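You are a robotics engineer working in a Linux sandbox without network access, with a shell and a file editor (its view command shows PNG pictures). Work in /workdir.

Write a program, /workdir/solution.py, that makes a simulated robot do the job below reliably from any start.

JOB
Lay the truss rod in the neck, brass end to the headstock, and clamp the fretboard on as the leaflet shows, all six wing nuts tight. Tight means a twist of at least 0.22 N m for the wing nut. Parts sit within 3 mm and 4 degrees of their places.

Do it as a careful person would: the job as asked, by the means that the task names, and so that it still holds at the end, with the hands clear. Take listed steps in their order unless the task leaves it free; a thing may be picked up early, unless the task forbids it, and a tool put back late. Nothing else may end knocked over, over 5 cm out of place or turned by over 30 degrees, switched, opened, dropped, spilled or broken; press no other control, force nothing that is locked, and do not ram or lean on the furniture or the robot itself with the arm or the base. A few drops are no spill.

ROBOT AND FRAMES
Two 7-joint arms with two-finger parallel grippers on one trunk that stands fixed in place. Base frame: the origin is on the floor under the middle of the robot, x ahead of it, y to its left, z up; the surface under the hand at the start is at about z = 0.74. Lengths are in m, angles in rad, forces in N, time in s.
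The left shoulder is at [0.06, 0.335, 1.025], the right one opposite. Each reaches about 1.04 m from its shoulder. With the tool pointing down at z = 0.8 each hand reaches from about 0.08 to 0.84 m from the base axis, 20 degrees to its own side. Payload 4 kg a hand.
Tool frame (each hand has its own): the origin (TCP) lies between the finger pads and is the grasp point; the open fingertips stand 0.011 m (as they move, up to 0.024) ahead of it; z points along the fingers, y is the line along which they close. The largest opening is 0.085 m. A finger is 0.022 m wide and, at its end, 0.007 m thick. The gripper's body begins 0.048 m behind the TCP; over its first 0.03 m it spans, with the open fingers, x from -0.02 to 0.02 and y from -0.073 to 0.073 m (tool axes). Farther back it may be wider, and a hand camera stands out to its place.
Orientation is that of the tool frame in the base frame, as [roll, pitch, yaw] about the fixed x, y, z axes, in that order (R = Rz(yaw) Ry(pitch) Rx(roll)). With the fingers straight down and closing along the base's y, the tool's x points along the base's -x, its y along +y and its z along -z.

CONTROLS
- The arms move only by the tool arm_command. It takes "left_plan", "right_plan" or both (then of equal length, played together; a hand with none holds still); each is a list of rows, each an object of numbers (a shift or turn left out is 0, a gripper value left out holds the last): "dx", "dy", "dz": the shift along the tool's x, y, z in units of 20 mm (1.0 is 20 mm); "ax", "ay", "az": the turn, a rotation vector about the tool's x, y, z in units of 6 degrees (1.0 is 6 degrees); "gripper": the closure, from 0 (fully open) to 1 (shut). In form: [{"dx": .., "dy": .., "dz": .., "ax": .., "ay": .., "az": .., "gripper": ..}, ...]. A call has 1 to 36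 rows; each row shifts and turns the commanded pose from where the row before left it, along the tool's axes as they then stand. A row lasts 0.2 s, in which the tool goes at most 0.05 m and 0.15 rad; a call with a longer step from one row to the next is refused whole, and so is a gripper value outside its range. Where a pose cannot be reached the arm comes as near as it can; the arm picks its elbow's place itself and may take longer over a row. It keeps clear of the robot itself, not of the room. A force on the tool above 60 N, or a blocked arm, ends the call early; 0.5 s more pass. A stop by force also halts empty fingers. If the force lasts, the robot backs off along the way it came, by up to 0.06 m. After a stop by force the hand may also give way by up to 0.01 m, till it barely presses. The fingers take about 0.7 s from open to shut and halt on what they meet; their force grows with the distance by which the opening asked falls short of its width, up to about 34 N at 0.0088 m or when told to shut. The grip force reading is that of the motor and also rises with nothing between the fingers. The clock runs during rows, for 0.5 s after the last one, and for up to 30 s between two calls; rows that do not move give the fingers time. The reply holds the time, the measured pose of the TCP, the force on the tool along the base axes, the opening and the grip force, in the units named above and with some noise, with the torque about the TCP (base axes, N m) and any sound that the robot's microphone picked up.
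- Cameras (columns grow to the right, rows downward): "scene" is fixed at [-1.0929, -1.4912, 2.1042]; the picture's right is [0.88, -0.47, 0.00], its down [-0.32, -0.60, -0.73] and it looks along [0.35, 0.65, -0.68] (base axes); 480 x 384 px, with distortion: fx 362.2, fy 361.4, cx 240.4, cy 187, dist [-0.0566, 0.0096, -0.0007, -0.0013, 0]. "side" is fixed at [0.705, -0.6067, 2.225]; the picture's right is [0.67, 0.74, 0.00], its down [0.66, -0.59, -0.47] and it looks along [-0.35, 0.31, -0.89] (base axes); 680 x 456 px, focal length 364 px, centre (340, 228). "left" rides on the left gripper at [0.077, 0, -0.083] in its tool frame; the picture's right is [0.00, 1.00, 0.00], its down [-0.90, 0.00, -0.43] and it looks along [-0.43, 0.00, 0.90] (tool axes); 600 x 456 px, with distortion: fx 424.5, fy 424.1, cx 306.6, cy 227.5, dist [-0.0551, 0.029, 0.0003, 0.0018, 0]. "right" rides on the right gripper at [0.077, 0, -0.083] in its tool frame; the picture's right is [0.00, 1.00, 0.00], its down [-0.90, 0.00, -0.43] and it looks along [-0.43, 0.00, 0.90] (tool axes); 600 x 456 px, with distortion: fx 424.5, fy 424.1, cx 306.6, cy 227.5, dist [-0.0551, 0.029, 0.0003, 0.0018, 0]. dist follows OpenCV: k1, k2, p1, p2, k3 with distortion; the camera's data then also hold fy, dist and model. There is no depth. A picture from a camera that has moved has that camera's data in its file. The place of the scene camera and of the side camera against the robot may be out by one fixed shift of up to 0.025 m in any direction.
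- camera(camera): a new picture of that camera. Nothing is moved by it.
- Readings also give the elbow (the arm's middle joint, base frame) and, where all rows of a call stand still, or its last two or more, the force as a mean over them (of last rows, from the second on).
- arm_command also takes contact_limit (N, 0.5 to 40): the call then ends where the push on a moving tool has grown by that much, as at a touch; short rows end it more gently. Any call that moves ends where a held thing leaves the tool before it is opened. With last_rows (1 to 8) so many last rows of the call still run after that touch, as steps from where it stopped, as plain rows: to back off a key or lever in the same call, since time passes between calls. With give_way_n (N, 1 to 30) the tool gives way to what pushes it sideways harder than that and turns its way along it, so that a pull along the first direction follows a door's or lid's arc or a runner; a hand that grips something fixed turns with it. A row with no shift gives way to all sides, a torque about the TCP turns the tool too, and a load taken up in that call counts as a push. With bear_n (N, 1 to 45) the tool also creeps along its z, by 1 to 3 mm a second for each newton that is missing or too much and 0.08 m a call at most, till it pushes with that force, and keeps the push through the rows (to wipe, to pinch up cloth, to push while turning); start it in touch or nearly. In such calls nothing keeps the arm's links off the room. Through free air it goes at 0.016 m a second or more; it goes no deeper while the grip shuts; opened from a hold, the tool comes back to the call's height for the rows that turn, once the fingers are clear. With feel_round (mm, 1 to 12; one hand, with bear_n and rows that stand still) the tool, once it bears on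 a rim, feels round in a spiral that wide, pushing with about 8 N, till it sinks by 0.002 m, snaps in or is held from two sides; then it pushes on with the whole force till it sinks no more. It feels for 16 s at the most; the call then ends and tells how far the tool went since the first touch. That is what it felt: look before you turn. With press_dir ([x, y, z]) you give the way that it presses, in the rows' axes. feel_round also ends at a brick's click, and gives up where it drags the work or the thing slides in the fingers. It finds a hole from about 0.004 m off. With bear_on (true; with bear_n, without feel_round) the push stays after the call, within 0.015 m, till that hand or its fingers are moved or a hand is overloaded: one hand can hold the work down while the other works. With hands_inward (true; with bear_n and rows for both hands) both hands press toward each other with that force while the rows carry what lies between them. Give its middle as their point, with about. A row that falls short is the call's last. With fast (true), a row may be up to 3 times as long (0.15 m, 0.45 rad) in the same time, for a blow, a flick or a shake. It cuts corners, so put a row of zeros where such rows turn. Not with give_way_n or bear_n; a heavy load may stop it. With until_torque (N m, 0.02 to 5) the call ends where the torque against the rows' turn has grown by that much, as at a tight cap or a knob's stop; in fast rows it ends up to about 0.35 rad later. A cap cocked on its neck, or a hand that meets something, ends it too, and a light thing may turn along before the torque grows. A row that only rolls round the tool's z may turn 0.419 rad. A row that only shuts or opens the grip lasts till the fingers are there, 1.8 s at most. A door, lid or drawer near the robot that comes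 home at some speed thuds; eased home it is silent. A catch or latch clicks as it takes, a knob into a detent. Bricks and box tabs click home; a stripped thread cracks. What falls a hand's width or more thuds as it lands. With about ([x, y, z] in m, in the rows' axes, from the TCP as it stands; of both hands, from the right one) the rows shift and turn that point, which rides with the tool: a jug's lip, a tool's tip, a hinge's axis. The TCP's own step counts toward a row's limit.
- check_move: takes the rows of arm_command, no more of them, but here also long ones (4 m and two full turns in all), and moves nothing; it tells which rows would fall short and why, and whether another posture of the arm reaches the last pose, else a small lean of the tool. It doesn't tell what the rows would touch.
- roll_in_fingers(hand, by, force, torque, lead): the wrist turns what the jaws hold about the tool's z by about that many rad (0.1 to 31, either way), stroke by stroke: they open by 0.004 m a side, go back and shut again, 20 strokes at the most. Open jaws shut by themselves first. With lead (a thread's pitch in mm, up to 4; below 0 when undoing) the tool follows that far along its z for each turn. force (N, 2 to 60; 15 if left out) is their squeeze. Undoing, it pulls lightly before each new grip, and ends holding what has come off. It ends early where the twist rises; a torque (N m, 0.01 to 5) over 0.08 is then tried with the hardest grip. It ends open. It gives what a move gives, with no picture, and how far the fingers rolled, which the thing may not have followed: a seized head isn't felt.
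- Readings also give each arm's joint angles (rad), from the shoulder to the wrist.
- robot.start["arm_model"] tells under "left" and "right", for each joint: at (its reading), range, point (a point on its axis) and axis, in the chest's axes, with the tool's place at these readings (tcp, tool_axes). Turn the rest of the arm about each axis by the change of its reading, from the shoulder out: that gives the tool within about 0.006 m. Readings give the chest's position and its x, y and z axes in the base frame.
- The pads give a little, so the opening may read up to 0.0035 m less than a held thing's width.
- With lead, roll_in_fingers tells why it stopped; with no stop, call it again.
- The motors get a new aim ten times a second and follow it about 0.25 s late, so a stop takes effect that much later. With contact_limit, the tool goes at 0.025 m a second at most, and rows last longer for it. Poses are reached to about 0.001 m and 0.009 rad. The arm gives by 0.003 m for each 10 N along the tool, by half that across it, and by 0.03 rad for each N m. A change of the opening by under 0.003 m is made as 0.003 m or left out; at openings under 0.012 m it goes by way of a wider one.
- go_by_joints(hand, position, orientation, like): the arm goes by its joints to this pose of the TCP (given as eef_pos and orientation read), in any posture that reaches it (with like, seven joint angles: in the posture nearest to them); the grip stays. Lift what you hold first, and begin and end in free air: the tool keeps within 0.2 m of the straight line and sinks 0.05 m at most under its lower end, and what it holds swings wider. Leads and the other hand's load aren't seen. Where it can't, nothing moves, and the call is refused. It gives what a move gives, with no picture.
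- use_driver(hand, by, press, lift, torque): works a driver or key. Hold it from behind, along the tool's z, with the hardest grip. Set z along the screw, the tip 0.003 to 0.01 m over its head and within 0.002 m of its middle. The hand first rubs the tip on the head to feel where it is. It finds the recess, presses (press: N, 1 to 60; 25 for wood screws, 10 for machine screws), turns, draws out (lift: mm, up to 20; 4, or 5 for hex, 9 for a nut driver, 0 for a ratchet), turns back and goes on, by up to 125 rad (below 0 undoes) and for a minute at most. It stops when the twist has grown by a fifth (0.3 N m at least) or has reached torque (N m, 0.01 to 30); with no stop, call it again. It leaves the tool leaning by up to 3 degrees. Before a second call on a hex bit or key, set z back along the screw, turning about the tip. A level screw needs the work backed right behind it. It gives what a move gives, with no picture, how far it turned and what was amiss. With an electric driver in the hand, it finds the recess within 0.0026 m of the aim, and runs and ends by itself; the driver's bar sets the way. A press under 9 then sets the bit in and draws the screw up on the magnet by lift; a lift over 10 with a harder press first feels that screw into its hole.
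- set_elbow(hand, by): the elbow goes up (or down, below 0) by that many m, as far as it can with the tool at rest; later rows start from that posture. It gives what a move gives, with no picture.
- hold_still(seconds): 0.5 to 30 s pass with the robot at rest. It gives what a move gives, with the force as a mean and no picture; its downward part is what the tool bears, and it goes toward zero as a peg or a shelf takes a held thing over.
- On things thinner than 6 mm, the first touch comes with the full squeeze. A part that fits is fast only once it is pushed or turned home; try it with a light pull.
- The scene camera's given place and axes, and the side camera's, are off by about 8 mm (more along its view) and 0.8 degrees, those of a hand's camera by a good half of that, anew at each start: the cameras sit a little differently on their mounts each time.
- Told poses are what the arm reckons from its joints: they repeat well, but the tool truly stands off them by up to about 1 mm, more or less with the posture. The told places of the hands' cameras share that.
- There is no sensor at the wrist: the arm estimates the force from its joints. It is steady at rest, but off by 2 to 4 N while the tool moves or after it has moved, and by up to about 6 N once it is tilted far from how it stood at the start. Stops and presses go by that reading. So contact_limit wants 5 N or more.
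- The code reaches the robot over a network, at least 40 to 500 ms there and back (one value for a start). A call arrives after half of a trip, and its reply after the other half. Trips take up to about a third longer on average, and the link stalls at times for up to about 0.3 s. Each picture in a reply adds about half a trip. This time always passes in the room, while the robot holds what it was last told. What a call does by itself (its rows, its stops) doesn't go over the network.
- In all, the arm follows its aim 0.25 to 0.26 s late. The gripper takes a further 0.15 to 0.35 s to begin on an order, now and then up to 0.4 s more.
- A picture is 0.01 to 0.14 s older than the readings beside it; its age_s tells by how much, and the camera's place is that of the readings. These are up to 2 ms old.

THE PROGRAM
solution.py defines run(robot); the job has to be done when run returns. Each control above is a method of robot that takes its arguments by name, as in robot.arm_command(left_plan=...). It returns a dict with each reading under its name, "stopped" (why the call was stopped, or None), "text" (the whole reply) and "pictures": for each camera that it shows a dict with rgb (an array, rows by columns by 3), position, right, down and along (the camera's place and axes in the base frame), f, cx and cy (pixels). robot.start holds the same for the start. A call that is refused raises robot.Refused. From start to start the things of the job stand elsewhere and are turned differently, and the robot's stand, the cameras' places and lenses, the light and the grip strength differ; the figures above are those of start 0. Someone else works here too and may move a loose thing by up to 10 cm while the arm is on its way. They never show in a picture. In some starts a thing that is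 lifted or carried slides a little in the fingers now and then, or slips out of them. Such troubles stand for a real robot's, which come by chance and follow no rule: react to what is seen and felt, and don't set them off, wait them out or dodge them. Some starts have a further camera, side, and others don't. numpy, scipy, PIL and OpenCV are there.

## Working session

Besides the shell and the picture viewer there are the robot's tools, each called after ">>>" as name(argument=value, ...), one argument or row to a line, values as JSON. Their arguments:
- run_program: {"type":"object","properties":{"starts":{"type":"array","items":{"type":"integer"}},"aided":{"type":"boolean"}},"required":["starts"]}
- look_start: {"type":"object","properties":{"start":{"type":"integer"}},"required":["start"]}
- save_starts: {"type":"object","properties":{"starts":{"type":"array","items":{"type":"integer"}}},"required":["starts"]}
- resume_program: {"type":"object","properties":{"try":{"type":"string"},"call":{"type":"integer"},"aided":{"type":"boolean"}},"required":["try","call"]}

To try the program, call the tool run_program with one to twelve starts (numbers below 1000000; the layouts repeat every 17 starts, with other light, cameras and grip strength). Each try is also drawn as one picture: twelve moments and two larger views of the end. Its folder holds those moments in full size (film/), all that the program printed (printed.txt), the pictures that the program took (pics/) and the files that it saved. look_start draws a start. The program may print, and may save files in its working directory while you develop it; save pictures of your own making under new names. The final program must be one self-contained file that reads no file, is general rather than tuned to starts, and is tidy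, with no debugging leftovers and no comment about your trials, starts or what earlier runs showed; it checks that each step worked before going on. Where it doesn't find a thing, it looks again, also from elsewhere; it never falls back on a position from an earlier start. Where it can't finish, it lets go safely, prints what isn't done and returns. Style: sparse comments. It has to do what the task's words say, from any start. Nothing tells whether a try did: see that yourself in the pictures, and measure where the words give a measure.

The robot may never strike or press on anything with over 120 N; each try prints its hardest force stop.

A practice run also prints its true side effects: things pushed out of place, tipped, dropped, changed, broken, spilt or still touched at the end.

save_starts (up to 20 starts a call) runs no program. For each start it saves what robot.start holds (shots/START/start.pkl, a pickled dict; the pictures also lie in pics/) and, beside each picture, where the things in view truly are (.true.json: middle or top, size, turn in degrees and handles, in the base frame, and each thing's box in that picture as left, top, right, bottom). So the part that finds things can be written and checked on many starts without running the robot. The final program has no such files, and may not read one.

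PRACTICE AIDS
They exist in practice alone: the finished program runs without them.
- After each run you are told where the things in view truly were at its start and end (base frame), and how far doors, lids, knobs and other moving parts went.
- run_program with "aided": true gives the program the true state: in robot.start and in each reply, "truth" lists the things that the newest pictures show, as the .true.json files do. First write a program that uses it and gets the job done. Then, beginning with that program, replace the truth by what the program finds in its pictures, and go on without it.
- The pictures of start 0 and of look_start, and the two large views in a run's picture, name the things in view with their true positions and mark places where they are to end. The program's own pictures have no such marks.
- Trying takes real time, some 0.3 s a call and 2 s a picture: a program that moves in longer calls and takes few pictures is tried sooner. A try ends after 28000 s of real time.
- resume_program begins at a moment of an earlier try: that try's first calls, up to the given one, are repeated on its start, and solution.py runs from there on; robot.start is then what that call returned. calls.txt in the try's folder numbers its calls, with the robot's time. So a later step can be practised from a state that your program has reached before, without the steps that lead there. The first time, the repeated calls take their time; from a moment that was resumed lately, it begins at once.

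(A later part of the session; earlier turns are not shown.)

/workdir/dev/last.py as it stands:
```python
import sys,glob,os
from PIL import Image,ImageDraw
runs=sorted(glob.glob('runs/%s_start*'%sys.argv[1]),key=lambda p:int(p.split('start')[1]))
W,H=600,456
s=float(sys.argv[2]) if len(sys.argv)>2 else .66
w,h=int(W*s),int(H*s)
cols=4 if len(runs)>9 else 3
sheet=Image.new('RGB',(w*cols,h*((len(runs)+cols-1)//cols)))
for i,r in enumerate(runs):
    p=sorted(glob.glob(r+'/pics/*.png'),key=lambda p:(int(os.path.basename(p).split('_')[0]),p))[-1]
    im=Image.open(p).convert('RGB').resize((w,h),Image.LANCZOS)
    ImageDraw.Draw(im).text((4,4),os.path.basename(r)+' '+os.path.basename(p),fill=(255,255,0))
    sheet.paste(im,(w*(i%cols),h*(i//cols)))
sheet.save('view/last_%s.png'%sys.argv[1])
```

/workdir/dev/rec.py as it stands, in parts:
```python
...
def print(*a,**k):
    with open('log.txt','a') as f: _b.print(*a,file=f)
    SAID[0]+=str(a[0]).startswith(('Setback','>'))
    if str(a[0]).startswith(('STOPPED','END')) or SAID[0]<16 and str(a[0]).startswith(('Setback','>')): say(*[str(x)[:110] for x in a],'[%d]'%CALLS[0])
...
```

>>> run_program(
  starts=[91,92,93,94,95,96,97,98,99,100,101,102],
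)

```text
start 91: the program ran to its end; ended at 2098 s after 928 calls; force stops 0; side effects: none; picture: runs/067_start91/film.png
truly, at the start (base frame, m): blue truss rod middle [0.76, 0.308, 0.745], turned -93.0 degrees; slotted rosewood fretboard middle [0.683, 0.377, 0.76], turned -87.0 degrees; long maple caul middle [0.67, -0.136, 0.752], turned -90.0 degrees; brass locating pin middle [0.596, -0.236, 0.766], turned -88.0 degrees; brass locating pin middle [0.599, -0.292, 0.766], turned -88.0 degrees; red clamp bar middle [0.754, 0.013, 0.746], turned 8.0 degrees; red clamp bar middle [0.738, -0.172, 0.746], turned -6.0 degrees; red clamp bar middle [0.839, -0.245, 0.746], turned -168.0 degrees; wing nut middle [0.388, -0.08, 0.748], turned -91.0 degrees; wing nut middle [0.776, -0.285, 0.748], turned 43.0 degrees; wing nut middle [0.568, -0.398, 0.748], turned 3.0 degrees; wing nut middle [0.498, -0.395, 0.748], turned 9.0 degrees; wing nut middle [0.355, -0.154, 0.748], turned 99.0 degrees; wing nut middle [0.345, -0.22, 0.748], turned 32.0 degrees; wing nut board middle [0.549, -0.266, 0.75], turned -88.0 degrees; neck clamping jig middle [0.557, 0.19, 0.79], turned -90.0 degrees
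truly, at the end (base frame, m): blue truss rod middle [0.557, 0.114, 0.783], turned -90.0 degrees; slotted rosewood fretboard middle [0.557, 0.105, 0.791], turned -90.0 degrees; long maple caul middle [0.557, 0.106, 0.806], turned -90.0 degrees; red clamp bar middle [0.556, -0.045, 0.824], turned 90.0 degrees; red clamp bar middle [0.557, 0.105, 0.824], turned -91.0 degrees; red clamp bar middle [0.557, 0.254, 0.824], turned -90.0 degrees; wing nut middle [0.51, -0.045, 0.84], turned 123.0 degrees; wing nut middle [0.604, 0.105, 0.84], turned 37.0 degrees; wing nut middle [0.604, 0.255, 0.84], turned 29.0 degrees; wing nut middle [0.51, 0.255, 0.84], turned 83.0 degrees; wing nut middle [0.604, -0.045, 0.84], turned 82.0 degrees; wing nut middle [0.51, 0.105, 0.84], turned 47.0 degrees; short tone bar middle [0.432, -0.608, 0.747], turned 2.0 degrees; long tone bar middle [0.442, -0.652, 0.747], turned -1.0 degrees; short brace middle [0.567, -0.564, 0.745], turned 0.0 degrees; red-marked cross brace middle [0.497, -0.698, 0.747], turned 0.0 degrees
Setback: the clamp bar has moved. [220]
END t=2098 calls 928 done [928]

start 92: the program ran to its end; ended at 2093 s after 973 calls; force stops 0; side effects: none; picture: runs/067_start92/film.png
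truly, at the start (base frame, m): blue truss rod middle [0.74, 0.205, 0.745], turned -91.0 degrees; slotted rosewood fretboard middle [0.681, 0.29, 0.76], turned -90.0 degrees; long maple caul middle [0.686, -0.235, 0.752], turned -88.0 degrees; brass locating pin middle [0.6, -0.342, 0.766], turned -90.0 degrees; brass locating pin middle [0.6, -0.398, 0.766], turned -90.0 degrees; red clamp bar middle [0.754, -0.118, 0.746], turned -3.0 degrees; red clamp bar middle [0.839, -0.243, 0.746], turned -89.0 degrees; red clamp bar middle [0.503, -0.522, 0.746], turned -88.0 degrees; wing nut middle [0.309, -0.333, 0.748], turned 27.0 degrees; wing nut middle [0.399, -0.083, 0.748], turned 151.0 degrees; wing nut middle [0.674, -0.524, 0.748], turned -59.0 degrees; wing nut middle [0.783, -0.369, 0.748], turned 70.0 degrees; wing nut middle [0.791, -0.303, 0.748], turned 160.0 degrees; wing nut middle [0.91, -0.29, 0.748], turned -156.0 degrees; neck clamping jig middle [0.557, 0.09, 0.79], turned -90.0 degrees; wing nut board middle [0.552, -0.37, 0.75], turned -90.0 degrees
truly, at the end (base frame, m): blue truss rod middle [0.556, 0.014, 0.783], turned -90.0 degrees; slotted rosewood fretboard middle [0.557, 0.005, 0.791], turned -90.0 degrees; long maple caul middle [0.556, 0.006, 0.806], turned -90.0 degrees; red clamp bar middle [0.557, -0.145, 0.824], turned -90.0 degrees; red clamp bar middle [0.557, 0.005, 0.824], turned -90.0 degrees; red clamp bar middle [0.557, 0.156, 0.824], turned -91.0 degrees; wing nut middle [0.51, 0.155, 0.84], turned -106.0 degrees; wing nut middle [0.509, -0.145, 0.84], turned -63.0 degrees; wing nut middle [0.604, 0.155, 0.84], turned -134.0 degrees; wing nut middle [0.509, 0.005, 0.84], turned -126.0 degrees; wing nut middle [0.603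, -0.145, 0.84], turned -98.0 degrees; wing nut middle [0.603, 0.005, 0.84], turned 37.0 degrees; black speed knob middle [0.429, 0.711, 0.747], turned -90.0 degrees; short tone bar middle [0.432, -0.708, 0.747], turned 2.0 degrees; black speed knob middle [0.367, 0.723, 0.747], turned -90.0 degrees; short brace middle [0.567, -0.664, 0.745], turned 0.0 degrees
Setback: the wing nut is not where it was. [462]
END t=2093 calls 973 done [973]

start 93: the program ran to its end; ended at 2683 s after 1032 calls; force stops 0; side effects: none; picture: runs/067_start93/film.png
truly, at the start (base frame, m): blue truss rod middle [0.749, 0.447, 0.745], turned -92.0 degrees; slotted rosewood fretboard middle [0.678, 0.454, 0.76], turned -89.0 degrees; long maple caul middle [0.676, -0.084, 0.752], turned -87.0 degrees; brass locating pin middle [0.592, -0.127, 0.766], turned -88.0 degrees; brass locating pin middle [0.594, -0.182, 0.766], turned -88.0 degrees; red clamp bar middle [0.752, 0.149, 0.746], turned 8.0 degrees; red clamp bar middle [0.878, -0.162, 0.746], turned 103.0 degrees; red clamp bar middle [0.9, -0.238, 0.746], turned 103.0 degrees; wing nut middle [0.809, -0.071, 0.748], turned 148.0 degrees; wing nut middle [0.308, -0.003, 0.748], turned -99.0 degrees; wing nut middle [0.358, 0.126, 0.748], turned -31.0 degrees; wing nut middle [0.47, -0.25, 0.748], turned 13.0 degrees; wing nut middle [0.6, -0.3, 0.748], turned -133.0 degrees; wing nut middle [0.75, -0.221, 0.748], turned 65.0 degrees; neck clamping jig middle [0.557, 0.29, 0.79], turned -90.0 degrees; wing nut board middle [0.545, -0.156, 0.75], turned -88.0 degrees
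truly, at the end (base frame, m): blue truss rod middle [0.558, 0.214, 0.783], turned -90.0 degrees; slotted rosewood fretboard middle [0.557, 0.206, 0.791], turned -90.0 degrees; long maple caul middle [0.557, 0.205, 0.806], turned -90.0 degrees; red clamp bar middle [0.557, 0.056, 0.824], turned 90.0 degrees; red clamp bar middle [0.557, 0.354, 0.824], turned -90.0 degrees; red clamp bar middle [0.557, 0.206, 0.824], turned 90.0 degrees; wing nut middle [0.605, 0.055, 0.84], turned 23.0 degrees; wing nut middle [0.51, 0.205, 0.84], turned 58.0 degrees; wing nut middle [0.511, 0.055, 0.84], turned 70.0 degrees; wing nut middle [0.51, 0.355, 0.84], turned -83.0 degrees; wing nut middle [0.604, 0.355, 0.84], turned -107.0 degrees; wing nut middle [0.604, 0.205, 0.84], turned 56.0 degrees; long tone bar middle [0.442, -0.552, 0.747], turned -1.0 degrees; short tone bar middle [0.432, -0.508, 0.747], turned 2.0 degrees; red-marked cross brace middle [0.497, -0.598, 0.747], turned 0.0 degrees; short brace middle [0.587, -0.508, 0.745], turned 3.0 degrees
Setback: the clamp bar slipped out of the fingers. [278]
Setback: the wing nut slipped out of the fingers. [622]
END t=2683 calls 1032 done [1032]

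start 94: the program ran to its end; ended at 2299 s after 1094 calls; force stops 0; side effects: none; picture: runs/067_start94/film.png
truly, at the start (base frame, m): blue truss rod middle [0.752, 0.134, 0.745], turned -88.0 degrees; slotted rosewood fretboard middle [0.683, 0.141, 0.76], turned -92.0 degrees; long maple caul middle [0.685, -0.334, 0.752], turned -90.0 degrees; brass locating pin middle [0.6, -0.442, 0.766], turned -90.0 degrees; brass locating pin middle [0.6, -0.498, 0.766], turned -90.0 degrees; red clamp bar middle [0.751, -0.197, 0.746], turned 1.0 degrees; red clamp bar middle [0.769, -0.392, 0.746], turned 9.0 degrees; red clamp bar middle [0.918, -0.472, 0.746], turned 164.0 degrees; wing nut middle [0.722, -0.615, 0.748], turned 27.0 degrees; wing nut middle [0.487, -0.375, 0.75], turned -177.0 degrees; wing nut middle [0.571, -0.481, 0.757], turned -62.0 degrees; wing nut middle [0.557, -0.596, 0.748], turned 17.0 degrees; wing nut middle [0.851, -0.572, 0.748], turned 87.0 degrees; wing nut middle [0.445, -0.602, 0.748], turned 69.0 degrees; wing nut board middle [0.552, -0.47, 0.75], turned -90.0 degrees; neck clamping jig middle [0.557, -0.01, 0.79], turned -90.0 degrees
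truly, at the end (base frame, m): blue truss rod middle [0.557, -0.086, 0.783], turned -90.0 degrees; slotted rosewood fretboard middle [0.557, -0.095, 0.791], turned -90.0 degrees; long maple caul middle [0.557, -0.095, 0.806], turned -90.0 degrees; brass locating pin middle [0.569, 0.1, 0.792], turned -30.0 degrees; red clamp bar middle [0.557, 0.056, 0.824], turned -90.0 degrees; red clamp bar middle [0.557, -0.245, 0.824], turned 90.0 degrees; red clamp bar middle [0.558, -0.095, 0.824], turned 90.0 degrees; wing nut middle [0.51, 0.055, 0.84], turned 63.0 degrees; wing nut middle [0.509, -0.245, 0.84], turned -77.0 degrees; wing nut middle [0.51, -0.095, 0.84], turned 120.0 degrees; wing nut middle [0.604, 0.055, 0.84], turned -129.0 degrees; wing nut board middle [0.552, -0.47, 0.75], turned -90.0 degrees; hardware board middle [0.562, 0.635, 0.75], turned -90.0 degrees; short brace middle [0.567, -0.764, 0.745], turned 0.0 degrees; short tone bar middle [0.432, -0.808, 0.747], turned 2.0 degrees; long tone bar middle [0.442, -0.852, 0.747], turned -1.0 degrees
Setback: the clamp bar slipped out of the fingers. [217]
Setback: the clamp bar slipped out of the fingers. [279]
Setback: the clamp bar is not where it was. [308]
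>  SOUND ['heard: thud'] [664]
Setback: the wing nut slipped out of the fingers. [664]
Setback: the wing nut slipped out of the fingers. [829]
END t=2299 calls 1094 done [1094]

start 95: the program ran to its end; ended at 2127 s after 917 calls; force stops 0; side effects: none; picture: runs/067_start95/film.png
truly, at the start (base frame, m): blue truss rod middle [0.761, 0.236, 0.745], turned -89.0 degrees; slotted rosewood fretboard middle [0.69, 0.275, 0.76], turned -86.0 degrees; long maple caul middle [0.668, -0.257, 0.752], turned -91.0 degrees; brass locating pin middle [0.582, -0.336, 0.766], turned -87.0 degrees; brass locating pin middle [0.584, -0.392, 0.766], turned -87.0 degrees; red clamp bar middle [0.754, -0.082, 0.746], turned -3.0 degrees; red clamp bar middle [0.919, -0.335, 0.746], turned -35.0 degrees; red clamp bar middle [0.548, -0.504, 0.746], turned 78.0 degrees; wing nut middle [0.409, -0.048, 0.748], turned -178.0 degrees; wing nut middle [0.327, -0.165, 0.748], turned 129.0 degrees; wing nut middle [0.363, -0.305, 0.748], turned 60.0 degrees; wing nut middle [0.797, -0.289, 0.748], turned -64.0 degrees; wing nut middle [0.738, -0.237, 0.748], turned 134.0 degrees; wing nut middle [0.734, -0.329, 0.748], turned -72.0 degrees; neck clamping jig middle [0.557, 0.09, 0.79], turned -90.0 degrees; wing nut board middle [0.535, -0.367, 0.75], turned -87.0 degrees
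truly, at the end (base frame, m): blue truss rod middle [0.557, 0.015, 0.783], turned -90.0 degrees; slotted rosewood fretboard middle [0.557, 0.006, 0.791], turned -90.0 degrees; long maple caul middle [0.557, 0.006, 0.806], turned -90.0 degrees; red clamp bar middle [0.556, -0.144, 0.824], turned -89.0 degrees; red clamp bar middle [0.556, 0.007, 0.824], turned -90.0 degrees; red clamp bar middle [0.556, 0.156, 0.824], turned 91.0 degrees; wing nut middle [0.51, -0.144, 0.84], turned 123.0 degrees; wing nut middle [0.51, 0.006, 0.84], turned -113.0 degrees; wing nut middle [0.51, 0.156, 0.84], turned -109.0 degrees; wing nut middle [0.604, 0.006, 0.84], turned -145.0 degrees; wing nut middle [0.604, -0.144, 0.84], turned -92.0 degrees; wing nut middle [0.604, 0.156, 0.84], turned -140.0 degrees; short tone bar middle [0.432, -0.708, 0.747], turned 2.0 degrees; short brace middle [0.567, -0.664, 0.745], turned 0.0 degrees; long tone bar middle [0.442, -0.752, 0.747], turned -1.0 degrees; short brace middle [0.587, -0.708, 0.745], turned 3.0 degrees
END t=2126 calls 917 done [917]

start 96: the program ran to its end; ended at 2485 s after 1026 calls; force stops 0; side effects: none; picture: runs/067_start96/film.png
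truly, at the start (base frame, m): blue truss rod middle [0.758, 0.321, 0.745], turned -92.0 degrees; slotted rosewood fretboard middle [0.691, 0.347, 0.76], turned -87.0 degrees; long maple caul middle [0.68, -0.139, 0.752], turned -90.0 degrees; brass locating pin middle [0.579, -0.247, 0.766], turned -85.0 degrees; brass locating pin middle [0.584, -0.303, 0.766], turned -85.0 degrees; red clamp bar middle [0.751, 0.024, 0.746], turned -8.0 degrees; red clamp bar middle [0.747, -0.162, 0.746], turned -9.0 degrees; red clamp bar middle [0.745, -0.344, 0.746], turned -1.0 degrees; wing nut middle [0.906, -0.16, 0.748], turned -153.0 degrees; wing nut middle [0.486, -0.253, 0.757], turned -19.0 degrees; wing nut middle [0.377, -0.428, 0.748], turned 42.0 degrees; wing nut middle [0.656, -0.434, 0.748], turned 124.0 degrees; wing nut middle [0.592, -0.202, 0.757], turned 160.0 degrees; wing nut board middle [0.534, -0.28, 0.75], turned -85.0 degrees; neck clamping jig middle [0.557, 0.19, 0.79], turned -90.0 degrees; short brace middle [0.567, -0.564, 0.745], turned 0.0 degrees
truly, at the end (base frame, m): blue truss rod middle [0.557, 0.114, 0.783], turned -90.0 degrees; slotted rosewood fretboard middle [0.557, 0.105, 0.791], turned -90.0 degrees; long maple caul middle [0.557, 0.106, 0.806], turned -90.0 degrees; red clamp bar middle [0.558, -0.045, 0.824], turned -90.0 degrees; red clamp bar middle [0.557, 0.105, 0.824], turned -90.0 degrees; red clamp bar middle [0.557, 0.255, 0.824], turned -89.0 degrees; wing nut middle [0.51, 0.105, 0.84], turned 57.0 degrees; wing nut middle [0.604, -0.045, 0.84], turned -110.0 degrees; wing nut middle [0.51, 0.255, 0.84], turned 79.0 degrees; wing nut middle [0.604, 0.105, 0.84], turned 25.0 degrees; wing nut middle [0.604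, 0.255, 0.84], turned 35.0 degrees; wing nut middle [0.51, -0.045, 0.84], turned 125.0 degrees; short tone bar middle [0.432, -0.608, 0.747], turned 2.0 degrees; long tone bar middle [0.442, -0.652, 0.747], turned -1.0 degrees; short brace middle [0.567, -0.564, 0.745], turned 0.0 degrees; red-marked cross brace middle [0.497, -0.698, 0.747], turned 0.0 degrees
END t=2484 calls 1026 done [1026]

start 97: the program ran to its end; ended at 1988 s after 897 calls; force stops 0; side effects: none; picture: runs/067_start97/film.png
truly, at the start (base frame, m): blue truss rod middle [0.765, 0.197, 0.745], turned -90.0 degrees; slotted rosewood fretboard middle [0.702, 0.203, 0.76], turned -87.0 degrees; long maple caul middle [0.68, -0.351, 0.752], turned -89.0 degrees; brass locating pin middle [0.594, -0.373, 0.766], turned -88.0 degrees; brass locating pin middle [0.596, -0.429, 0.766], turned -88.0 degrees; red clamp bar middle [0.741, -0.134, 0.746], turned 179.0 degrees; red clamp bar middle [0.896, -0.381, 0.746], turned -50.0 degrees; red clamp bar middle [0.749, -0.464, 0.746], turned 4.0 degrees; wing nut middle [0.902, -0.468, 0.748], turned 89.0 degrees; wing nut middle [0.554, -0.567, 0.748], turned -87.0 degrees; wing nut middle [0.757, -0.354, 0.748], turned 0.0 degrees; neck clamping jig middle [0.557, 0.04, 0.79], turned -90.0 degrees; wing nut board middle [0.547, -0.402, 0.75], turned -88.0 degrees; fretboard rest middle [0.702, 0.203, 0.748], turned -87.0 degrees; short tone bar middle [0.432, -0.758, 0.747], turned 2.0 degrees
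truly, at the end (base frame, m): blue truss rod middle [0.557, -0.036, 0.783], turned -90.0 degrees; slotted rosewood fretboard middle [0.557, -0.045, 0.791], turned -90.0 degrees; long maple caul middle [0.556, -0.045, 0.806], turned 90.0 degrees; brass locating pin middle [0.569, 0.15, 0.792], turned -39.0 degrees; red clamp bar middle [0.558, -0.195, 0.824], turned 90.0 degrees; red clamp bar middle [0.558, 0.105, 0.824], turned -90.0 degrees; red clamp bar middle [0.557, -0.045, 0.824], turned 89.0 degrees; wing nut middle [0.604, 0.105, 0.84], turned 20.0 degrees; wing nut middle [0.51, 0.105, 0.84], turned -110.0 degrees; hardware board middle [0.562, 0.685, 0.75], turned -90.0 degrees; short tone bar middle [0.432, -0.758, 0.747], turned 2.0 degrees; wing nut board middle [0.547, -0.402, 0.75], turned -88.0 degrees; long tone bar middle [0.442, -0.802, 0.747], turned -1.0 degrees; red-marked cross brace middle [0.497, -0.848, 0.747], turned 0.0 degrees; short brace middle [0.607, -0.802, 0.745], turned -2.0 degrees
END t=1988 calls 897 done [897]

start 98: the program ran to its end; ended at 1769 s after 853 calls; force stops 0; side effects: none; picture: runs/067_start98/film.png
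truly, at the start (base frame, m): blue truss rod middle [0.774, 0.214, 0.745], turned -91.0 degrees; slotted rosewood fretboard middle [0.687, 0.203, 0.76], turned -89.0 degrees; long maple caul middle [0.69, -0.348, 0.752], turned -92.0 degrees; brass locating pin middle [0.6, -0.392, 0.766], turned -90.0 degrees; brass locating pin middle [0.6, -0.448, 0.766], turned -90.0 degrees; red clamp bar middle [0.758, -0.105, 0.746], turned 6.0 degrees; red clamp bar middle [0.842, -0.373, 0.746], turned 112.0 degrees; red clamp bar middle [0.866, -0.452, 0.746], turned 98.0 degrees; wing nut middle [0.386, -0.14, 0.748], turned -92.0 degrees; wing nut middle [0.527, -0.597, 0.748], turned 76.0 degrees; wing nut middle [0.426, -0.353, 0.748], turned -110.0 degrees; wing nut middle [0.615, -0.538, 0.748], turned 95.0 degrees; wing nut board middle [0.552, -0.42, 0.75], turned -90.0 degrees; neck clamping jig middle [0.557, 0.04, 0.79], turned -90.0 degrees; short brace middle [0.567, -0.714, 0.745], turned 0.0 degrees; short brace middle [0.587, -0.758, 0.745], turned 3.0 degrees
truly, at the end (base frame, m): blue truss rod middle [0.556, -0.036, 0.783], turned -90.0 degrees; slotted rosewood fretboard middle [0.556, -0.046, 0.791], turned -90.0 degrees; long maple caul middle [0.557, -0.045, 0.806], turned -90.0 degrees; brass locating pin middle [0.569, 0.15, 0.792], turned -23.0 degrees; red clamp bar middle [0.555, -0.196, 0.824], turned -90.0 degrees; red clamp bar middle [0.556, -0.045, 0.824], turned 90.0 degrees; red clamp bar middle [0.557, 0.106, 0.824], turned 90.0 degrees; wing nut middle [0.603, 0.105, 0.84], turned 44.0 degrees; wing nut middle [0.509, 0.105, 0.84], turned 55.0 degrees; black speed knob middle [0.429, 0.661, 0.747], turned -90.0 degrees; black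 speed knob middle [0.367, 0.673, 0.747], turned -90.0 degrees; black speed knob middle [0.429, 0.723, 0.747], turned -90.0 degrees; black speed knob middle [0.367, 0.735, 0.747], turned -90.0 degrees; hardware board middle [0.562, 0.685, 0.75], turned -90.0 degrees; wing nut board middle [0.552, -0.42, 0.75], turned -90.0 degrees; cream switch disc middle [0.542, 0.733, 0.758], turned -90.0 degrees
END t=1769 calls 853 done [853]

start 99: the program ran to its end; ended at 1951 s after 923 calls; force stops 0; side effects: none; picture: runs/067_start99/film.png
truly, at the start (base frame, m): blue truss rod middle [0.759, 0.336, 0.745], turned -88.0 degrees; slotted rosewood fretboard middle [0.684, 0.377, 0.76], turned -94.0 degrees; long maple caul middle [0.689, -0.146, 0.752], turned -93.0 degrees; brass locating pin middle [0.584, -0.244, 0.766], turned -85.0 degrees; brass locating pin middle [0.589, -0.3, 0.766], turned -85.0 degrees; red clamp bar middle [0.757, 0.01, 0.746], turned 0.0 degrees; red clamp bar middle [0.757, -0.145, 0.746], turned 0.0 degrees; red clamp bar middle [0.836, -0.226, 0.746], turned -34.0 degrees; wing nut middle [0.489, -0.405, 0.748], turned 160.0 degrees; wing nut middle [0.587, -0.18, 0.75], turned 15.0 degrees; wing nut middle [0.57, -0.372, 0.748], turned 35.0 degrees; wing nut middle [0.757, -0.352, 0.748], turned -93.0 degrees; wing nut middle [0.431, -0.15, 0.748], turned 13.0 degrees; wing nut board middle [0.539, -0.276, 0.75], turned -85.0 degrees; neck clamping jig middle [0.557, 0.19, 0.79], turned -90.0 degrees
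truly, at the end (base frame, m): blue truss rod middle [0.557, 0.114, 0.783], turned -90.0 degrees; slotted rosewood fretboard middle [0.556, 0.106, 0.791], turned -90.0 degrees; long maple caul middle [0.557, 0.107, 0.806], turned -90.0 degrees; red clamp bar middle [0.557, -0.044, 0.824], turned 90.0 degrees; red clamp bar middle [0.556, 0.105, 0.824], turned -91.0 degrees; red clamp bar middle [0.557, 0.254, 0.824], turned -90.0 degrees; wing nut middle [0.604, 0.255, 0.84], turned 29.0 degrees; wing nut middle [0.604, -0.045, 0.84], turned 71.0 degrees; wing nut middle [0.604, 0.105, 0.84], turned 18.0 degrees; wing nut middle [0.51, 0.255, 0.84], turned 83.0 degrees; wing nut middle [0.51, 0.105, 0.84], turned 64.0 degrees; wing nut middle [0.51, -0.045, 0.84], turned 128.0 degrees; short tone bar middle [0.432, -0.608, 0.747], turned 2.0 degrees; long tone bar middle [0.442, -0.652, 0.747], turned -1.0 degrees; red-marked cross brace middle [0.497, -0.698, 0.747], turned 0.0 degrees; black speed knob middle [0.429, 0.811, 0.747], turned -90.0 degrees
END t=1951 calls 923 done [923]

start 100: the program ran to its end; ended at 2234 s after 935 calls; force stops 0; side effects: none; picture: runs/067_start100/film.png
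truly, at the start (base frame, m): blue truss rod middle [0.762, 0.235, 0.745], turned -90.0 degrees; slotted rosewood fretboard middle [0.699, 0.291, 0.76], turned -86.0 degrees; long maple caul middle [0.682, -0.285, 0.752], turned -93.0 degrees; brass locating pin middle [0.6, -0.342, 0.766], turned -90.0 degrees; brass locating pin middle [0.6, -0.398, 0.766], turned -90.0 degrees; red clamp bar middle [0.75, -0.128, 0.746], turned 1.0 degrees; red clamp bar middle [0.799, -0.325, 0.746], turned -65.0 degrees; red clamp bar middle [0.916, -0.379, 0.746], turned -176.0 degrees; wing nut middle [0.438, -0.323, 0.748], turned -172.0 degrees; wing nut middle [0.781, -0.241, 0.748], turned 167.0 degrees; wing nut middle [0.397, -0.433, 0.748], turned -169.0 degrees; wing nut middle [0.584, -0.296, 0.757], turned -87.0 degrees; wing nut middle [0.298, -0.097, 0.748], turned -68.0 degrees; wing nut middle [0.531, -0.292, 0.757], turned -97.0 degrees; wing nut board middle [0.552, -0.37, 0.75], turned -90.0 degrees; neck clamping jig middle [0.557, 0.09, 0.79], turned -90.0 degrees
truly, at the end (base frame, m): blue truss rod middle [0.557, 0.014, 0.783], turned -90.0 degrees; slotted rosewood fretboard middle [0.557, 0.005, 0.791], turned -90.0 degrees; long maple caul middle [0.557, 0.006, 0.806], turned -90.0 degrees; red clamp bar middle [0.558, -0.145, 0.824], turned -90.0 degrees; red clamp bar middle [0.557, 0.005, 0.824], turned -91.0 degrees; red clamp bar middle [0.557, 0.154, 0.824], turned -90.0 degrees; wing nut middle [0.51, 0.155, 0.84], turned 82.0 degrees; wing nut middle [0.604, 0.005, 0.84], turned -163.0 degrees; wing nut middle [0.604, 0.155, 0.84], turned 40.0 degrees; wing nut middle [0.604, -0.145, 0.84], turned 75.0 degrees; wing nut middle [0.51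, 0.005, 0.84], turned -115.0 degrees; wing nut middle [0.51, -0.145, 0.84], turned -58.0 degrees; black speed knob middle [0.429, 0.711, 0.747], turned -90.0 degrees; amber switch tip middle [0.542, 0.685, 0.758], turned -90.0 degrees; short tone bar middle [0.432, -0.708, 0.747], turned 2.0 degrees; black speed knob middle [0.367, 0.723, 0.747], turned -90.0 degrees
END t=2234 calls 935 done [935]

start 101: the program ran to its end; ended at 2038 s after 949 calls; force stops 0; side effects: none; picture: runs/067_start101/film.png
truly, at the start (base frame, m): blue truss rod middle [0.751, 0.33, 0.745], turned -90.0 degrees; slotted rosewood fretboard middle [0.679, 0.296, 0.76], turned -92.0 degrees; long maple caul middle [0.678, -0.252, 0.752], turned -89.0 degrees; brass locating pin middle [0.6, -0.292, 0.766], turned -90.0 degrees; brass locating pin middle [0.6, -0.348, 0.766], turned -90.0 degrees; red clamp bar middle [0.751, -0.054, 0.746], turned -1.0 degrees; red clamp bar middle [0.744, -0.223, 0.746], turned 4.0 degrees; red clamp bar middle [0.878, -0.202, 0.746], turned -86.0 degrees; wing nut middle [0.57, -0.458, 0.748], turned -24.0 degrees; wing nut middle [0.404, -0.128, 0.748], turned 46.0 degrees; wing nut middle [0.805, -0.193, 0.748], turned -107.0 degrees; wing nut middle [0.788, -0.334, 0.748], turned 95.0 degrees; wing nut middle [0.846, -0.325, 0.748], turned -168.0 degrees; neck clamping jig middle [0.557, 0.14, 0.79], turned -90.0 degrees; wing nut board middle [0.552, -0.32, 0.75], turned -90.0 degrees; fretboard rest middle [0.679, 0.296, 0.748], turned -92.0 degrees
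truly, at the end (base frame, m): blue truss rod middle [0.558, 0.065, 0.783], turned -90.0 degrees; slotted rosewood fretboard middle [0.557, 0.056, 0.791], turned -90.0 degrees; long maple caul middle [0.558, 0.056, 0.806], turned -90.0 degrees; red clamp bar middle [0.558, -0.094, 0.824], turned -91.0 degrees; red clamp bar middle [0.557, 0.055, 0.824], turned -91.0 degrees; red clamp bar middle [0.558, 0.205, 0.824], turned -90.0 degrees; wing nut middle [0.604, 0.205, 0.84], turned 31.0 degrees; wing nut middle [0.51, -0.095, 0.84], turned 124.0 degrees; wing nut middle [0.604, -0.095, 0.84], turned 79.0 degrees; wing nut middle [0.604, 0.055, 0.84], turned -156.0 degrees; wing nut middle [0.51, 0.055, 0.84], turned -113.0 degrees; wing nut middle [0.51, 0.205, 0.84], turned 90.0 degrees; short tone bar middle [0.432, -0.658, 0.747], turned 2.0 degrees; long tone bar middle [0.442, -0.702, 0.747], turned -1.0 degrees; short brace middle [0.567, -0.614, 0.745], turned 0.0 degrees; short brace middle [0.587, -0.658, 0.745], turned 3.0 degrees
END t=2038 calls 949 done [949]

start 102: the program ran to its end; ended at 2364 s after 1157 calls; force stops 0; side effects: none; picture: runs/067_start102/film.png
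truly, at the start (base frame, m): blue truss rod middle [0.773, 0.376, 0.745], turned -89.0 degrees; slotted rosewood fretboard middle [0.697, 0.354, 0.76], turned -86.0 degrees; long maple caul middle [0.689, -0.137, 0.752], turned -92.0 degrees; brass locating pin middle [0.604, -0.231, 0.766], turned -88.0 degrees; brass locating pin middle [0.606, -0.287, 0.766], turned -88.0 degrees; red clamp bar middle [0.758, 0.031, 0.746], turned -8.0 degrees; red clamp bar middle [0.759, -0.156, 0.746], turned 0.0 degrees; red clamp bar middle [0.879, -0.212, 0.746], turned 5.0 degrees; wing nut middle [0.433, -0.005, 0.748], turned -54.0 degrees; wing nut middle [0.694, -0.403, 0.748], turned 45.0 degrees; wing nut middle [0.761, -0.27, 0.748], turned 4.0 degrees; wing nut middle [0.545, -0.194, 0.757], turned -39.0 degrees; wing nut middle [0.774, -0.331, 0.748], turned 120.0 degrees; neck clamping jig middle [0.557, 0.19, 0.79], turned -90.0 degrees; wing nut board middle [0.557, -0.261, 0.75], turned -88.0 degrees; fretboard rest middle [0.697, 0.354, 0.748], turned -86.0 degrees
truly, at the end (base frame, m): blue truss rod middle [0.557, 0.114, 0.783], turned -90.0 degrees; slotted rosewood fretboard middle [0.556, 0.105, 0.791], turned -90.0 degrees; long maple caul middle [0.555, 0.105, 0.806], turned -90.0 degrees; red clamp bar middle [0.558, -0.045, 0.824], turned -90.0 degrees; red clamp bar middle [0.558, 0.105, 0.824], turned -90.0 degrees; red clamp bar middle [0.558, 0.256, 0.824], turned -91.0 degrees; wing nut middle [0.51, -0.045, 0.84], turned -52.0 degrees; wing nut middle [0.604, 0.255, 0.84], turned 29.0 degrees; wing nut middle [0.604, 0.105, 0.84], turned 20.0 degrees; wing nut middle [0.51, 0.105, 0.84], turned 69.0 degrees; wing nut middle [0.604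, -0.045, 0.84], turned 75.0 degrees; wing nut middle [0.51, 0.255, 0.84], turned 80.0 degrees; short tone bar middle [0.432, -0.608, 0.747], turned 2.0 degrees; long tone bar middle [0.442, -0.652, 0.747], turned -1.0 degrees; short brace middle [0.567, -0.564, 0.745], turned 0.0 degrees; red-marked cross brace middle [0.497, -0.698, 0.747], turned 0.0 degrees
Setback: the clamp bar slipped out of the fingers. [312]
Setback: the wing nut slipped out of the fingers. [588]
Setback: the wing nut slipped out of the fingers. [756]
END t=2364 calls 1157 done [1157]
```

```bash
cd /workdir && python3 dev/last.py 067 && grep -h -A40 "step 14" runs/067_start91/log.txt | cut -c1-140 | head -50; python3 - <<'EOF'
import re,glob,numpy as np
T=[];O=[];second=[]
for f in sorted(glob.glob('/workdir/runs/06[67]_start*/log.txt')):
    txt=open(f).read()
    parts=re.split(r'## step (\d+)',txt)
    for n,body in zip(parts[1::2],parts[2::2]):
        n=int(n)
        if 14<=n<=23:
            m=re.findall(r'stroke: tight (\w+) turned ([-\d.]+) T ([-\d.]+) opening ([\d.]+)',body)
            if m:
                T.append(float(m[-1][2]));O.append(float(m[-1][3]))
                if n>=20: second.append((len(m),float(m[-1][2]),float(m[-1][3])))
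T=np.array(T);O=np.array(O)
print(len(T),np.percentile(T,[0,1,5,25,50,75,95,100]),np.percentile(O,[0,1,5,25,50,75,95,100]))
print(sorted(zip(T,O))[:12]); print(sorted(zip(O,T))[:12])
EOF
```

```text
## step 14 tighten call 747 t=1779
   [764] stroke: tight False turned 3.23 T 0.68 opening 16.8 height 0.0
   [770] stroke: tight True turned 0.14 T 0.99 opening 17.3 height 0.0
## step 15 tighten call 772 t=1824
   [789] stroke: tight False turned 2.65 T 0.59 opening 16.8 height 0.1
   [795] stroke: tight True turned 0.45 T 0.75 opening 17.7 height 0.0
## step 16 tighten call 797 t=1866
   [812] stroke: tight False turned 3.26 T 0.60 opening 16.3 height 0.0
   [818] stroke: tight True turned 0.10 T 0.94 opening 16.8 height 0.0
## step 17 tighten call 820 t=1907
   [836] stroke: tight True turned 2.79 T 0.73 opening 16.8 height 0.1
## step 18 tighten call 838 t=1937
   [853] stroke: tight False turned 3.28 T 0.48 opening 16.3 height 0.0
   [860] stroke: tight True turned 0.05 T 1.01 opening 17.3 height 0.0
## step 19 tighten call 862 t=1981
   [879] stroke: tight False turned 2.12 T 0.60 opening 16.3 height 0.2
   [882] stroke: tight True turned 0.64 T 0.90 opening 16.3 height 0.1
## step 20 tighten call 884 t=2020
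   [890] stroke: tight True turned 0.00 T 0.74 opening 16.3 height 0.0
## step 21 tighten call 892 t=2033
   [899] stroke: tight True turned 0.23 T 0.93 opening 16.8 height 0.0
## step 22 tighten call 901 t=2047
   [910] stroke: tight True turned 0.00 T 1.20 opening 17.7 height 0.0
## step 23 tighten call 912 t=2067
   [919] stroke: tight True turned 0.50 T 0.79 opening 16.8 height 0.0
## step 24 check_clamp call 921 t=2082
   [926] on stud: share 0.86 z 2.1
   [926] on stud: share 0.91 z 3.1
   [926] on stud: share 0.86 z 2.5
   [926] on stud: share 0.98 z 3.5
   [926] on stud: share 0.88 z -0.1
   [926] on stud: share 0.87 z -0.1
END t=2098 calls 928 done
240 [0.4    0.4939 0.6095 0.77   0.89   0.98   1.161  1.32  ] [16.    16.    16.4   16.8   17.3   17.7   18.205 18.9  ]
[(np.float64(0.4), np.float64(17.7)), (np.float64(0.4), np.float64(18.9)), (np.float64(0.49), np.float64(17.7)), (np.float64(0.5), np.float64(17.7)), (np.float64(0.5), np.float64(17.7)), (np.float64(0.51), np.float64(17.7)), (np.float64(0.53), np.float64(17.7)), (np.float64(0.53), np.float64(17.9)), (np.float64(0.56), np.float64(17.7)), (np.float64(0.59), np.float64(17.7)), (np.float64(0.59), np.float64(17.7)), (np.float64(0.6), np.float64(17.9))]
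[(np.float64(16.0), np.float64(0.73)), (np.float64(16.0), np.float64(0.73)), (np.float64(16.0), np.float64(0.89)), (np.float64(16.0), np.float64(0.94)), (np.float64(16.0), np.float64(0.94)), (np.float64(16.0), np.float64(0.99)), (np.float64(16.3), np.float64(0.72)), (np.float64(16.3), np.float64(0.74)), (np.float64(16.3), np.float64(0.9)), (np.float64(16.4), np.float64(0.83)), (np.float64(16.4), np.float64(0.84)), (np.float64(16.4), np.float64(0.86))]
```

View /workdir/view/last_067.png

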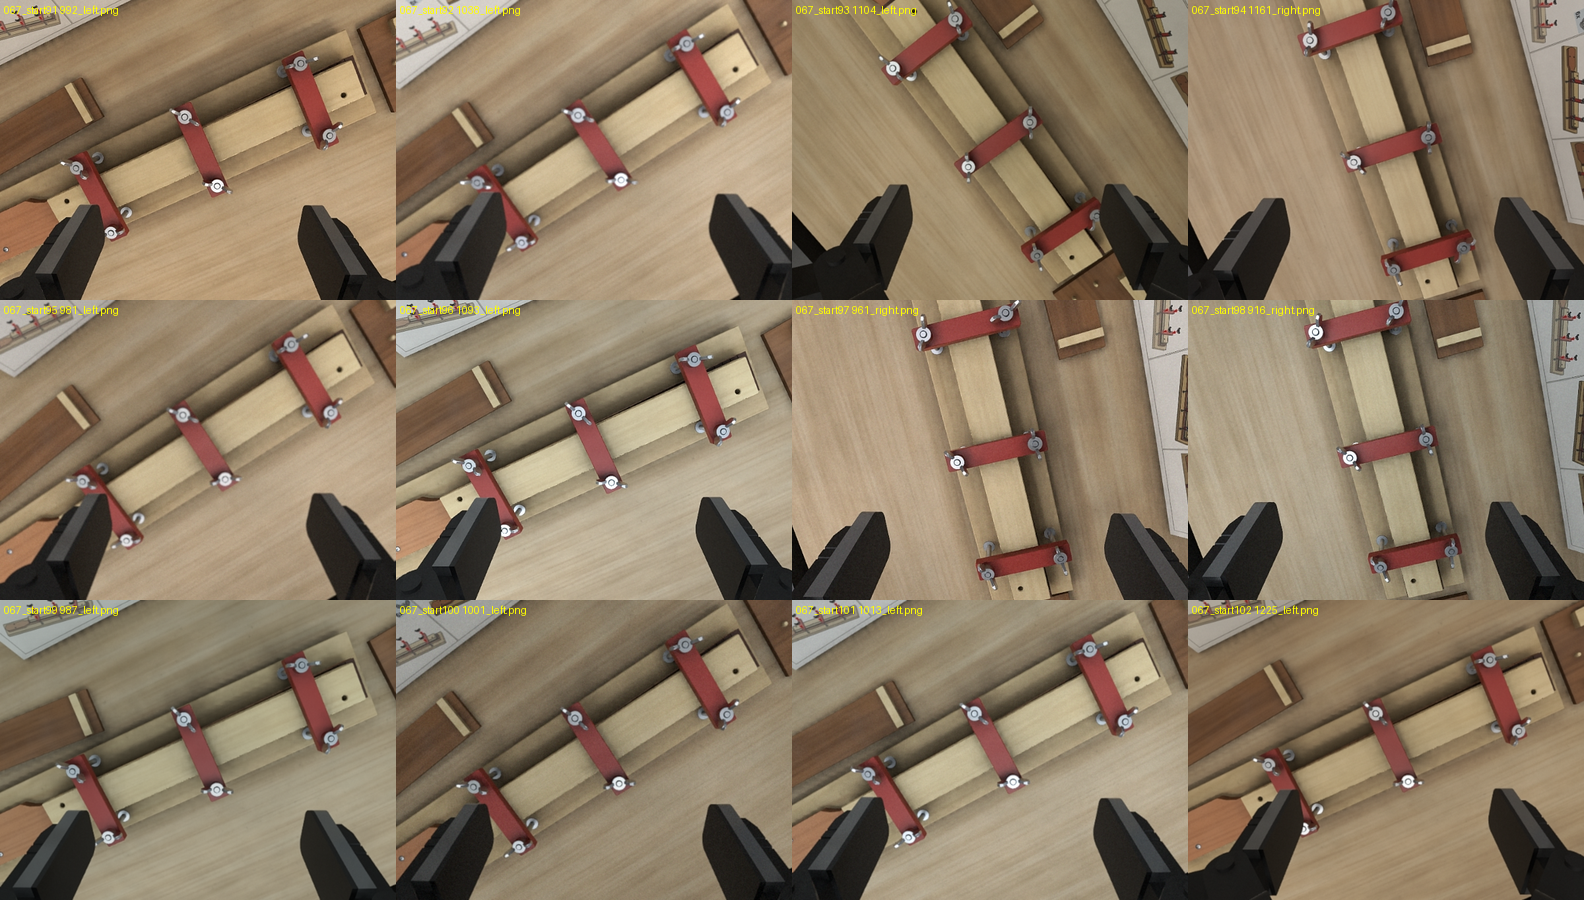

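```bash
cd /workdir && ls runs/067_start91 | head -40; tail -3 runs/067_start91/calls.txt | cut -c1-300; grep -n "stroke: tight" runs/067_start101/log.txt | tail -18 | cut -c1-100; cat dev/rec.py | head -70
```

```text
calls.txt
ck_00.pkl
ck_01.pkl
ck_02.pkl
ck_03.pkl
ck_04.pkl
ck_05.pkl
ck_06.pkl
ck_07.pkl
ck_08.pkl
ck_09.pkl
ck_10.pkl
ck_11.pkl
ck_12.pkl
ck_13.pkl
ck_14.pkl
film
film.png
log.txt
pics
printed.txt
solution.py
v0005.pkl
v0008.pkl
v0013.pkl
v0016.pkl
v0019.pkl
v0022.pkl
v0025.pkl
v0028.pkl
v0031.pkl
v0034.pkl
v0039.pkl
v0042.pkl
v0045.pkl
v0048.pkl
v0051.pkl
v0054.pkl
v0058.pkl
v0061.pkl
926 2091.4 s camera
927 2094.3 s check_move
928 2098.2 s arm_command
104:   [795] stroke: tight False turned 3.25 T 0.53 opening 17.3 height 0.0
105:   [801] stroke: tight True turned 0.09 T 0.66 opening 18.1 height 0.0
107:   [820] stroke: tight False turned 1.73 T 0.48 opening 16.7 height 0.3
108:   [832] stroke: tight True turned 0.77 T 0.64 opening 18.1 height 0.2
110:   [841] stroke: tight False turned 3.12 T 0.32 opening 16.7 height 0.1
111:   [845] stroke: tight True turned 0.26 T 0.61 opening 18.1 height 0.0
113:   [864] stroke: tight False turned 2.35 T 0.49 opening 17.3 height 0.2
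114:   [869] stroke: tight True turned 0.39 T 0.79 opening 18.4 height 0.1
116:   [878] stroke: tight False turned 3.13 T 0.23 opening 16.5 height 0.0
117:   [888] stroke: tight True turned 0.18 T 0.70 opening 18.1 height 0.0
119:   [901] stroke: tight True turned 2.57 T 0.81 opening 17.5 height 0.1
121:   [909] stroke: tight True turned 0.00 T 0.94 opening 17.5 height 0.0
123:   [920] stroke: tight True turned 0.68 T 0.87 opening 17.5 height 0.0
125:   [931] stroke: tight True turned 0.00 T 0.75 opening 18.4 height 0.0
127:   [940] stroke: tight True turned 0.49 T 0.75 opening 18.1 height 0.0
import pickle,base64,time as _time
np.set_printoptions(precision=2,suppress=True,linewidth=200)
import builtins as _b
say=_b.print; SAID=[0]
def print(*a,**k):
    with open('log.txt','a') as f: _b.print(*a,file=f)
    SAID[0]+=str(a[0]).startswith(('Setback','>'))
    if str(a[0]).startswith(('STOPPED','END')) or SAID[0]<16 and str(a[0]).startswith(('Setback','>')): say(*[str(x)[:110] for x in a],'[%d]'%CALLS[0])
def dump(name,views,**kw):
    pickle.dump(dict(views=[dict({k:x for k,x in v.__dict__.items() if k not in('arm','rgb')},png=cv2.imencode('.png',v.rgb)[1],arm=v.arm.name) for v in views],
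      arms={v.arm.name:dict(base=v.arm.base,mount=v.arm.mount,bench_colour=v.arm.bench_colour) for v in views},**kw),open(name+'.pkl','wb'))
CHECK_COUNTS=1; CALLS=[0]; CELL=[None]; PICS=[]
_call,_look,_init=Cell.call,Arm.look,Cell.__init__
def _count(self,control,**a):
    CALLS[0]+=1; r=_call(self,control,**a)
    if r and not (('until_torque' in a or a.get('contact_limit',99)<10) and ('as much as was asked' in str(r) or 'amount asked' in str(r))): print('   [%d] stopped: %s'%(CALLS[0],str(r)[:130]))
    text=self.readings['text']
    if control=='check_move':
        CALLS[0]+=CHECK_COUNTS-1
        if 'short' in text: print('   [%d] vetoed: %s'%(CALLS[0],text[:5]+text[text.find('('):][:100]))
    elif 'sound' in text or 'thud' in text or 'crack' in text: print('>  SOUND',[l[:100] for l in text.split('\n') if 'sound' in l or 'thud' in l or 'crack' in l])
    return r
def _seen(self):
    CALLS[0]+=1; v=_look(self); v.call=CALLS[0]
    dump('v%04d'%CALLS[0],[v],jig=self.cell.jig,things=[(t.part.name,t.pose,t.fitted) for t in self.cell.things],loads={a.name:(a.load.part.name,a.in_hand,a.tool,a.opening) for a in self.cell.arms if a.load})
    return v
Cell.call,Arm.look=_count,_seen
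PARTS={p.name:p for p in globals().values() if isinstance(p,Part)} if False else None
def _parts(): return {p.name:p for p in list(globals().values()) if isinstance(p,Part)}
def _enc(x):
    if isinstance(x,Box): return ('#box',x.half,x.pose)
    if isinstance(x,Thing): return ('#thing',dict(x.__dict__,part=x.part.name))
    if isinstance(x,list): return [_enc(y) for y in x]
    return x
def _dec(x):
    if isinstance(x,list): return [_dec(y) for y in x]
    if isinstance(x,tuple) and len(x) and isinstance(x[0],str):
        if x[0]=='#box': return Box(-x[1],x[1],x[2])
        if x[0]=='#thing':
            t=Thing(_parts()[x[1]['part']],None); t.__dict__.update(dict(x[1],part=t.part)); return t
    return x
def checkpoint(c,name):
    c.call('hold_still',seconds=0.5)
    d=dict(cell={k:_enc(v) for k,v in c.__dict__.items() if k not in('robot','readings','left','right','arms','report','surveys','offered','tried')},calls=CALLS[0],
      arms={a.name:dict({k:v for k,v in a.__dict__.items() if k not in('cell','load')},load=c.things.index(a.load) if a.load else None) for a in c.arms})
    pickle.dump(d,open('ck_%s.pkl'%name,'wb'))
def restore(cls,robot):
    d=pickle.loads(base64.b64decode(STATE)); c=cls.__new__(cls); c.robot=robot; c.readings=dict(robot.start); c.report=''
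    c.__dict__.update({k:_dec(v) for k,v in d['cell'].items()}); CALLS[0]=d['calls']
    for n,a in d['arms'].items():
        arm=Arm.__new__(Arm); arm.moves=3; arm.adrift=False; arm.asked=None; arm.__dict__.update(a); arm.cell=c; arm.load=None if a['load'] is None else c.things[a['load']]; setattr(c,n,arm)
    if len(c.leaflet)==2:
        base=c.leaflet[1].pose@inv(frame((0,-147.5,50))); c.leaflet=[b.placed(base) for b in LEAFLET_BOXES]; c.fixtures[2:4]=c.leaflet
    c.tried=[]; c.missed=[]; c.board_shift=np.zeros(3); c.offered=None; c.surveys=itertools.cycle(SURVEYS[::-1])
    c.arms=(c.left,c.right); return c
def truth(c,word):
    return [(np.round(np.array(t['centre'])*1000).tolist(),t['yaw'],t['tilt'],t['foot_top_z']) for t in c.readings.get('truth',[]) if word in t['name']]
def desc(p): return '%s yaw %.1f tilt %.1f'%(p[:3,3],heading(p)/DEG,tilt_of(p)/DEG)
_take=Handler.take
def _take2(self,thing,plan):
    g=plan.grip; tg=plan.goal@inv(g.in_hand)
    print('  [%d] take %s %s %s: width %.0f%s open %.0f lean %.0f twist %.1f stretch %.0f cost %.1f -> goal tilt %.0f lean %.0f twist %.1f'%(CALLS[0],thing.part.name,desc(thing.pose),plan.arm.name,g.pinch.width,'' if any(g.pinch is q for q in thing.part.pinches) else ' ROUGH',g.opening,lean_of(g.pose)/DEG,plan.arm.twist(g.pose),plan.arm.stretch(g.pose),plan.cost,tilt_of(plan.goal)/DEG,lean_of(tg)/DEG,plan.arm.twist(tg)),flush=True)
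    _take(self,thing,plan); print('     got width %.1f'%plan.arm.opening)
Handler.take=_take2
Arm.force=property(lambda s:s.reading('ft_force'))
VERBOSE=globals().get('VERBOSE',0)
_play=Arm.play
def _play2(self,poses,opening=None,**o):
    r=_play(self,poses,opening,**o)
    if r=='the arm fell short' or VERBOSE>0:
```

```bash
cd /workdir && grep -h -A60 "step 14" runs/067_start93/log.txt | cut -c1-140 | head -40; echo; grep -h -A60 "step 14" runs/066_start84/log.txt | cut -c1-140 | head -28; cat dev/go.py | head -20
```

```text
## step 14 tighten call 886 t=2372
   [896] stroke: tight True turned 3.16 T 0.87 opening 16.4 height 0.0
## step 15 tighten call 898 t=2402
   [914] stroke: tight True turned 3.01 T 0.94 opening 16.8 height 0.1
## step 16 tighten call 916 t=2443
   [928] stroke: tight False turned 3.25 T 0.79 opening 16.8 height 0.0
   [936] stroke: tight True turned 0.11 T 1.11 opening 17.5 height 0.0
## step 17 tighten call 938 t=2490
   [955] stroke: tight False turned 1.90 T 0.67 opening 16.4 height 0.3
   [963] stroke: tight True turned 0.63 T 1.05 opening 16.8 height 0.2
## step 18 tighten call 965 t=2540
   [972] stroke: tight True turned 3.13 T 0.86 opening 16.4 height 0.0
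## step 19 tighten call 974 t=2564
   [989] stroke: tight True turned 2.76 T 1.05 opening 17.2 height 0.1
## step 20 tighten call 991 t=2601
   [998] stroke: tight True turned 0.19 T 1.06 opening 17.2 height 0.0
## step 21 tighten call 1000 t=2622
   [1008] stroke: tight True turned 0.32 T 0.83 opening 16.8 height 0.0
## step 22 tighten call 1010 t=2640
   [1016] stroke: tight True turned 0.00 T 0.95 opening 16.8 height 0.0
## step 23 tighten call 1018 t=2655
   [1025] stroke: tight True turned 0.54 T 0.98 opening 16.8 height 0.1
## step 24 check_clamp call 1027 t=2672
   [1030] on stud: share 0.78 z 2.2
   [1030] on stud: share 0.81 z 1.2
   [1030] on stud: share 0.82 z 0.5
   [1030] on stud: share 0.86 z 1.3
   [1030] on stud: share 0.87 z 0.1
   [1030] on stud: share 0.86 z 2.6
END t=2683 calls 1032 done

## step 14 tighten call 809 t=2157
   [814] stroke: tight False turned 3.11 T 0.32 opening 16.8 height 0.0
   [822] stroke: tight True turned 0.23 T 0.75 opening 18.0 height 0.0
## step 15 tighten call 824 t=2195
   [841] stroke: tight False turned 2.10 T 0.23 opening 17.2 height 0.2
   [846] stroke: tight True turned 0.61 T 0.88 opening 18.4 height 0.1
## step 16 tighten call 848 t=2241
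   [855] stroke: tight False turned 3.12 T 0.54 opening 16.8 height 0.0
   [858] stroke: tight True turned 0.20 T 0.70 opening 18.0 height 0.0
## step 17 tighten call 860 t=2278
   [870] stroke: tight True turned 2.59 T 0.84 opening 18.0 height 0.1
## step 18 tighten call 872 t=2304
   [886] stroke: tight True turned 3.10 T 0.73 opening 17.6 height 0.1
## step 19 tighten call 888 t=2336
   [905] stroke: tight False turned 2.37 T 0.48 opening 17.2 height 0.2
   [911] stroke: tight True turned 0.43 T 0.83 opening 18.0 height 0.1
## step 20 tighten call 913 t=2388
   [920] stroke: tight True turned 0.00 T 0.74 opening 18.4 height 0.0
## step 21 tighten call 922 t=2404
   [930] stroke: tight True turned 0.55 T 0.77 opening 17.6 height 0.0
## step 22 tighten call 932 t=2422
   [940] stroke: tight True turned 0.00 T 0.92 opening 17.6 height 0.0
## step 23 tighten call 942 t=2443
   [949] stroke: tight True turned 0.52 T 0.88 opening 17.6 height 0.0
## step 24 check_clamp call 951 t=2460
   [956] on stud: share 0.80 z 2.2
   [956] on stud: share 0.80 z 5.2
   [956] on stud: share 0.77 z 0.7
LAST=globals().get('LAST',99)
def run(robot):
    import traceback
    try:
        job=restore(Job,robot) if STATE else Job(robot)
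        steps=list(job.steps())[getattr(job,'step_no',-1)+1:LAST+1]
        while steps and job.attempt(steps[0][1]): steps.pop(0)
        job.withdraw()
        print('END t=%.0f calls %d'%(job.readings['t'],CALLS[0]), 'NOT DONE %d'%len(steps) if steps else 'done')
    except Exception as e:
        print(traceback.format_exc()); print('STOPPED crash',repr(e))
```

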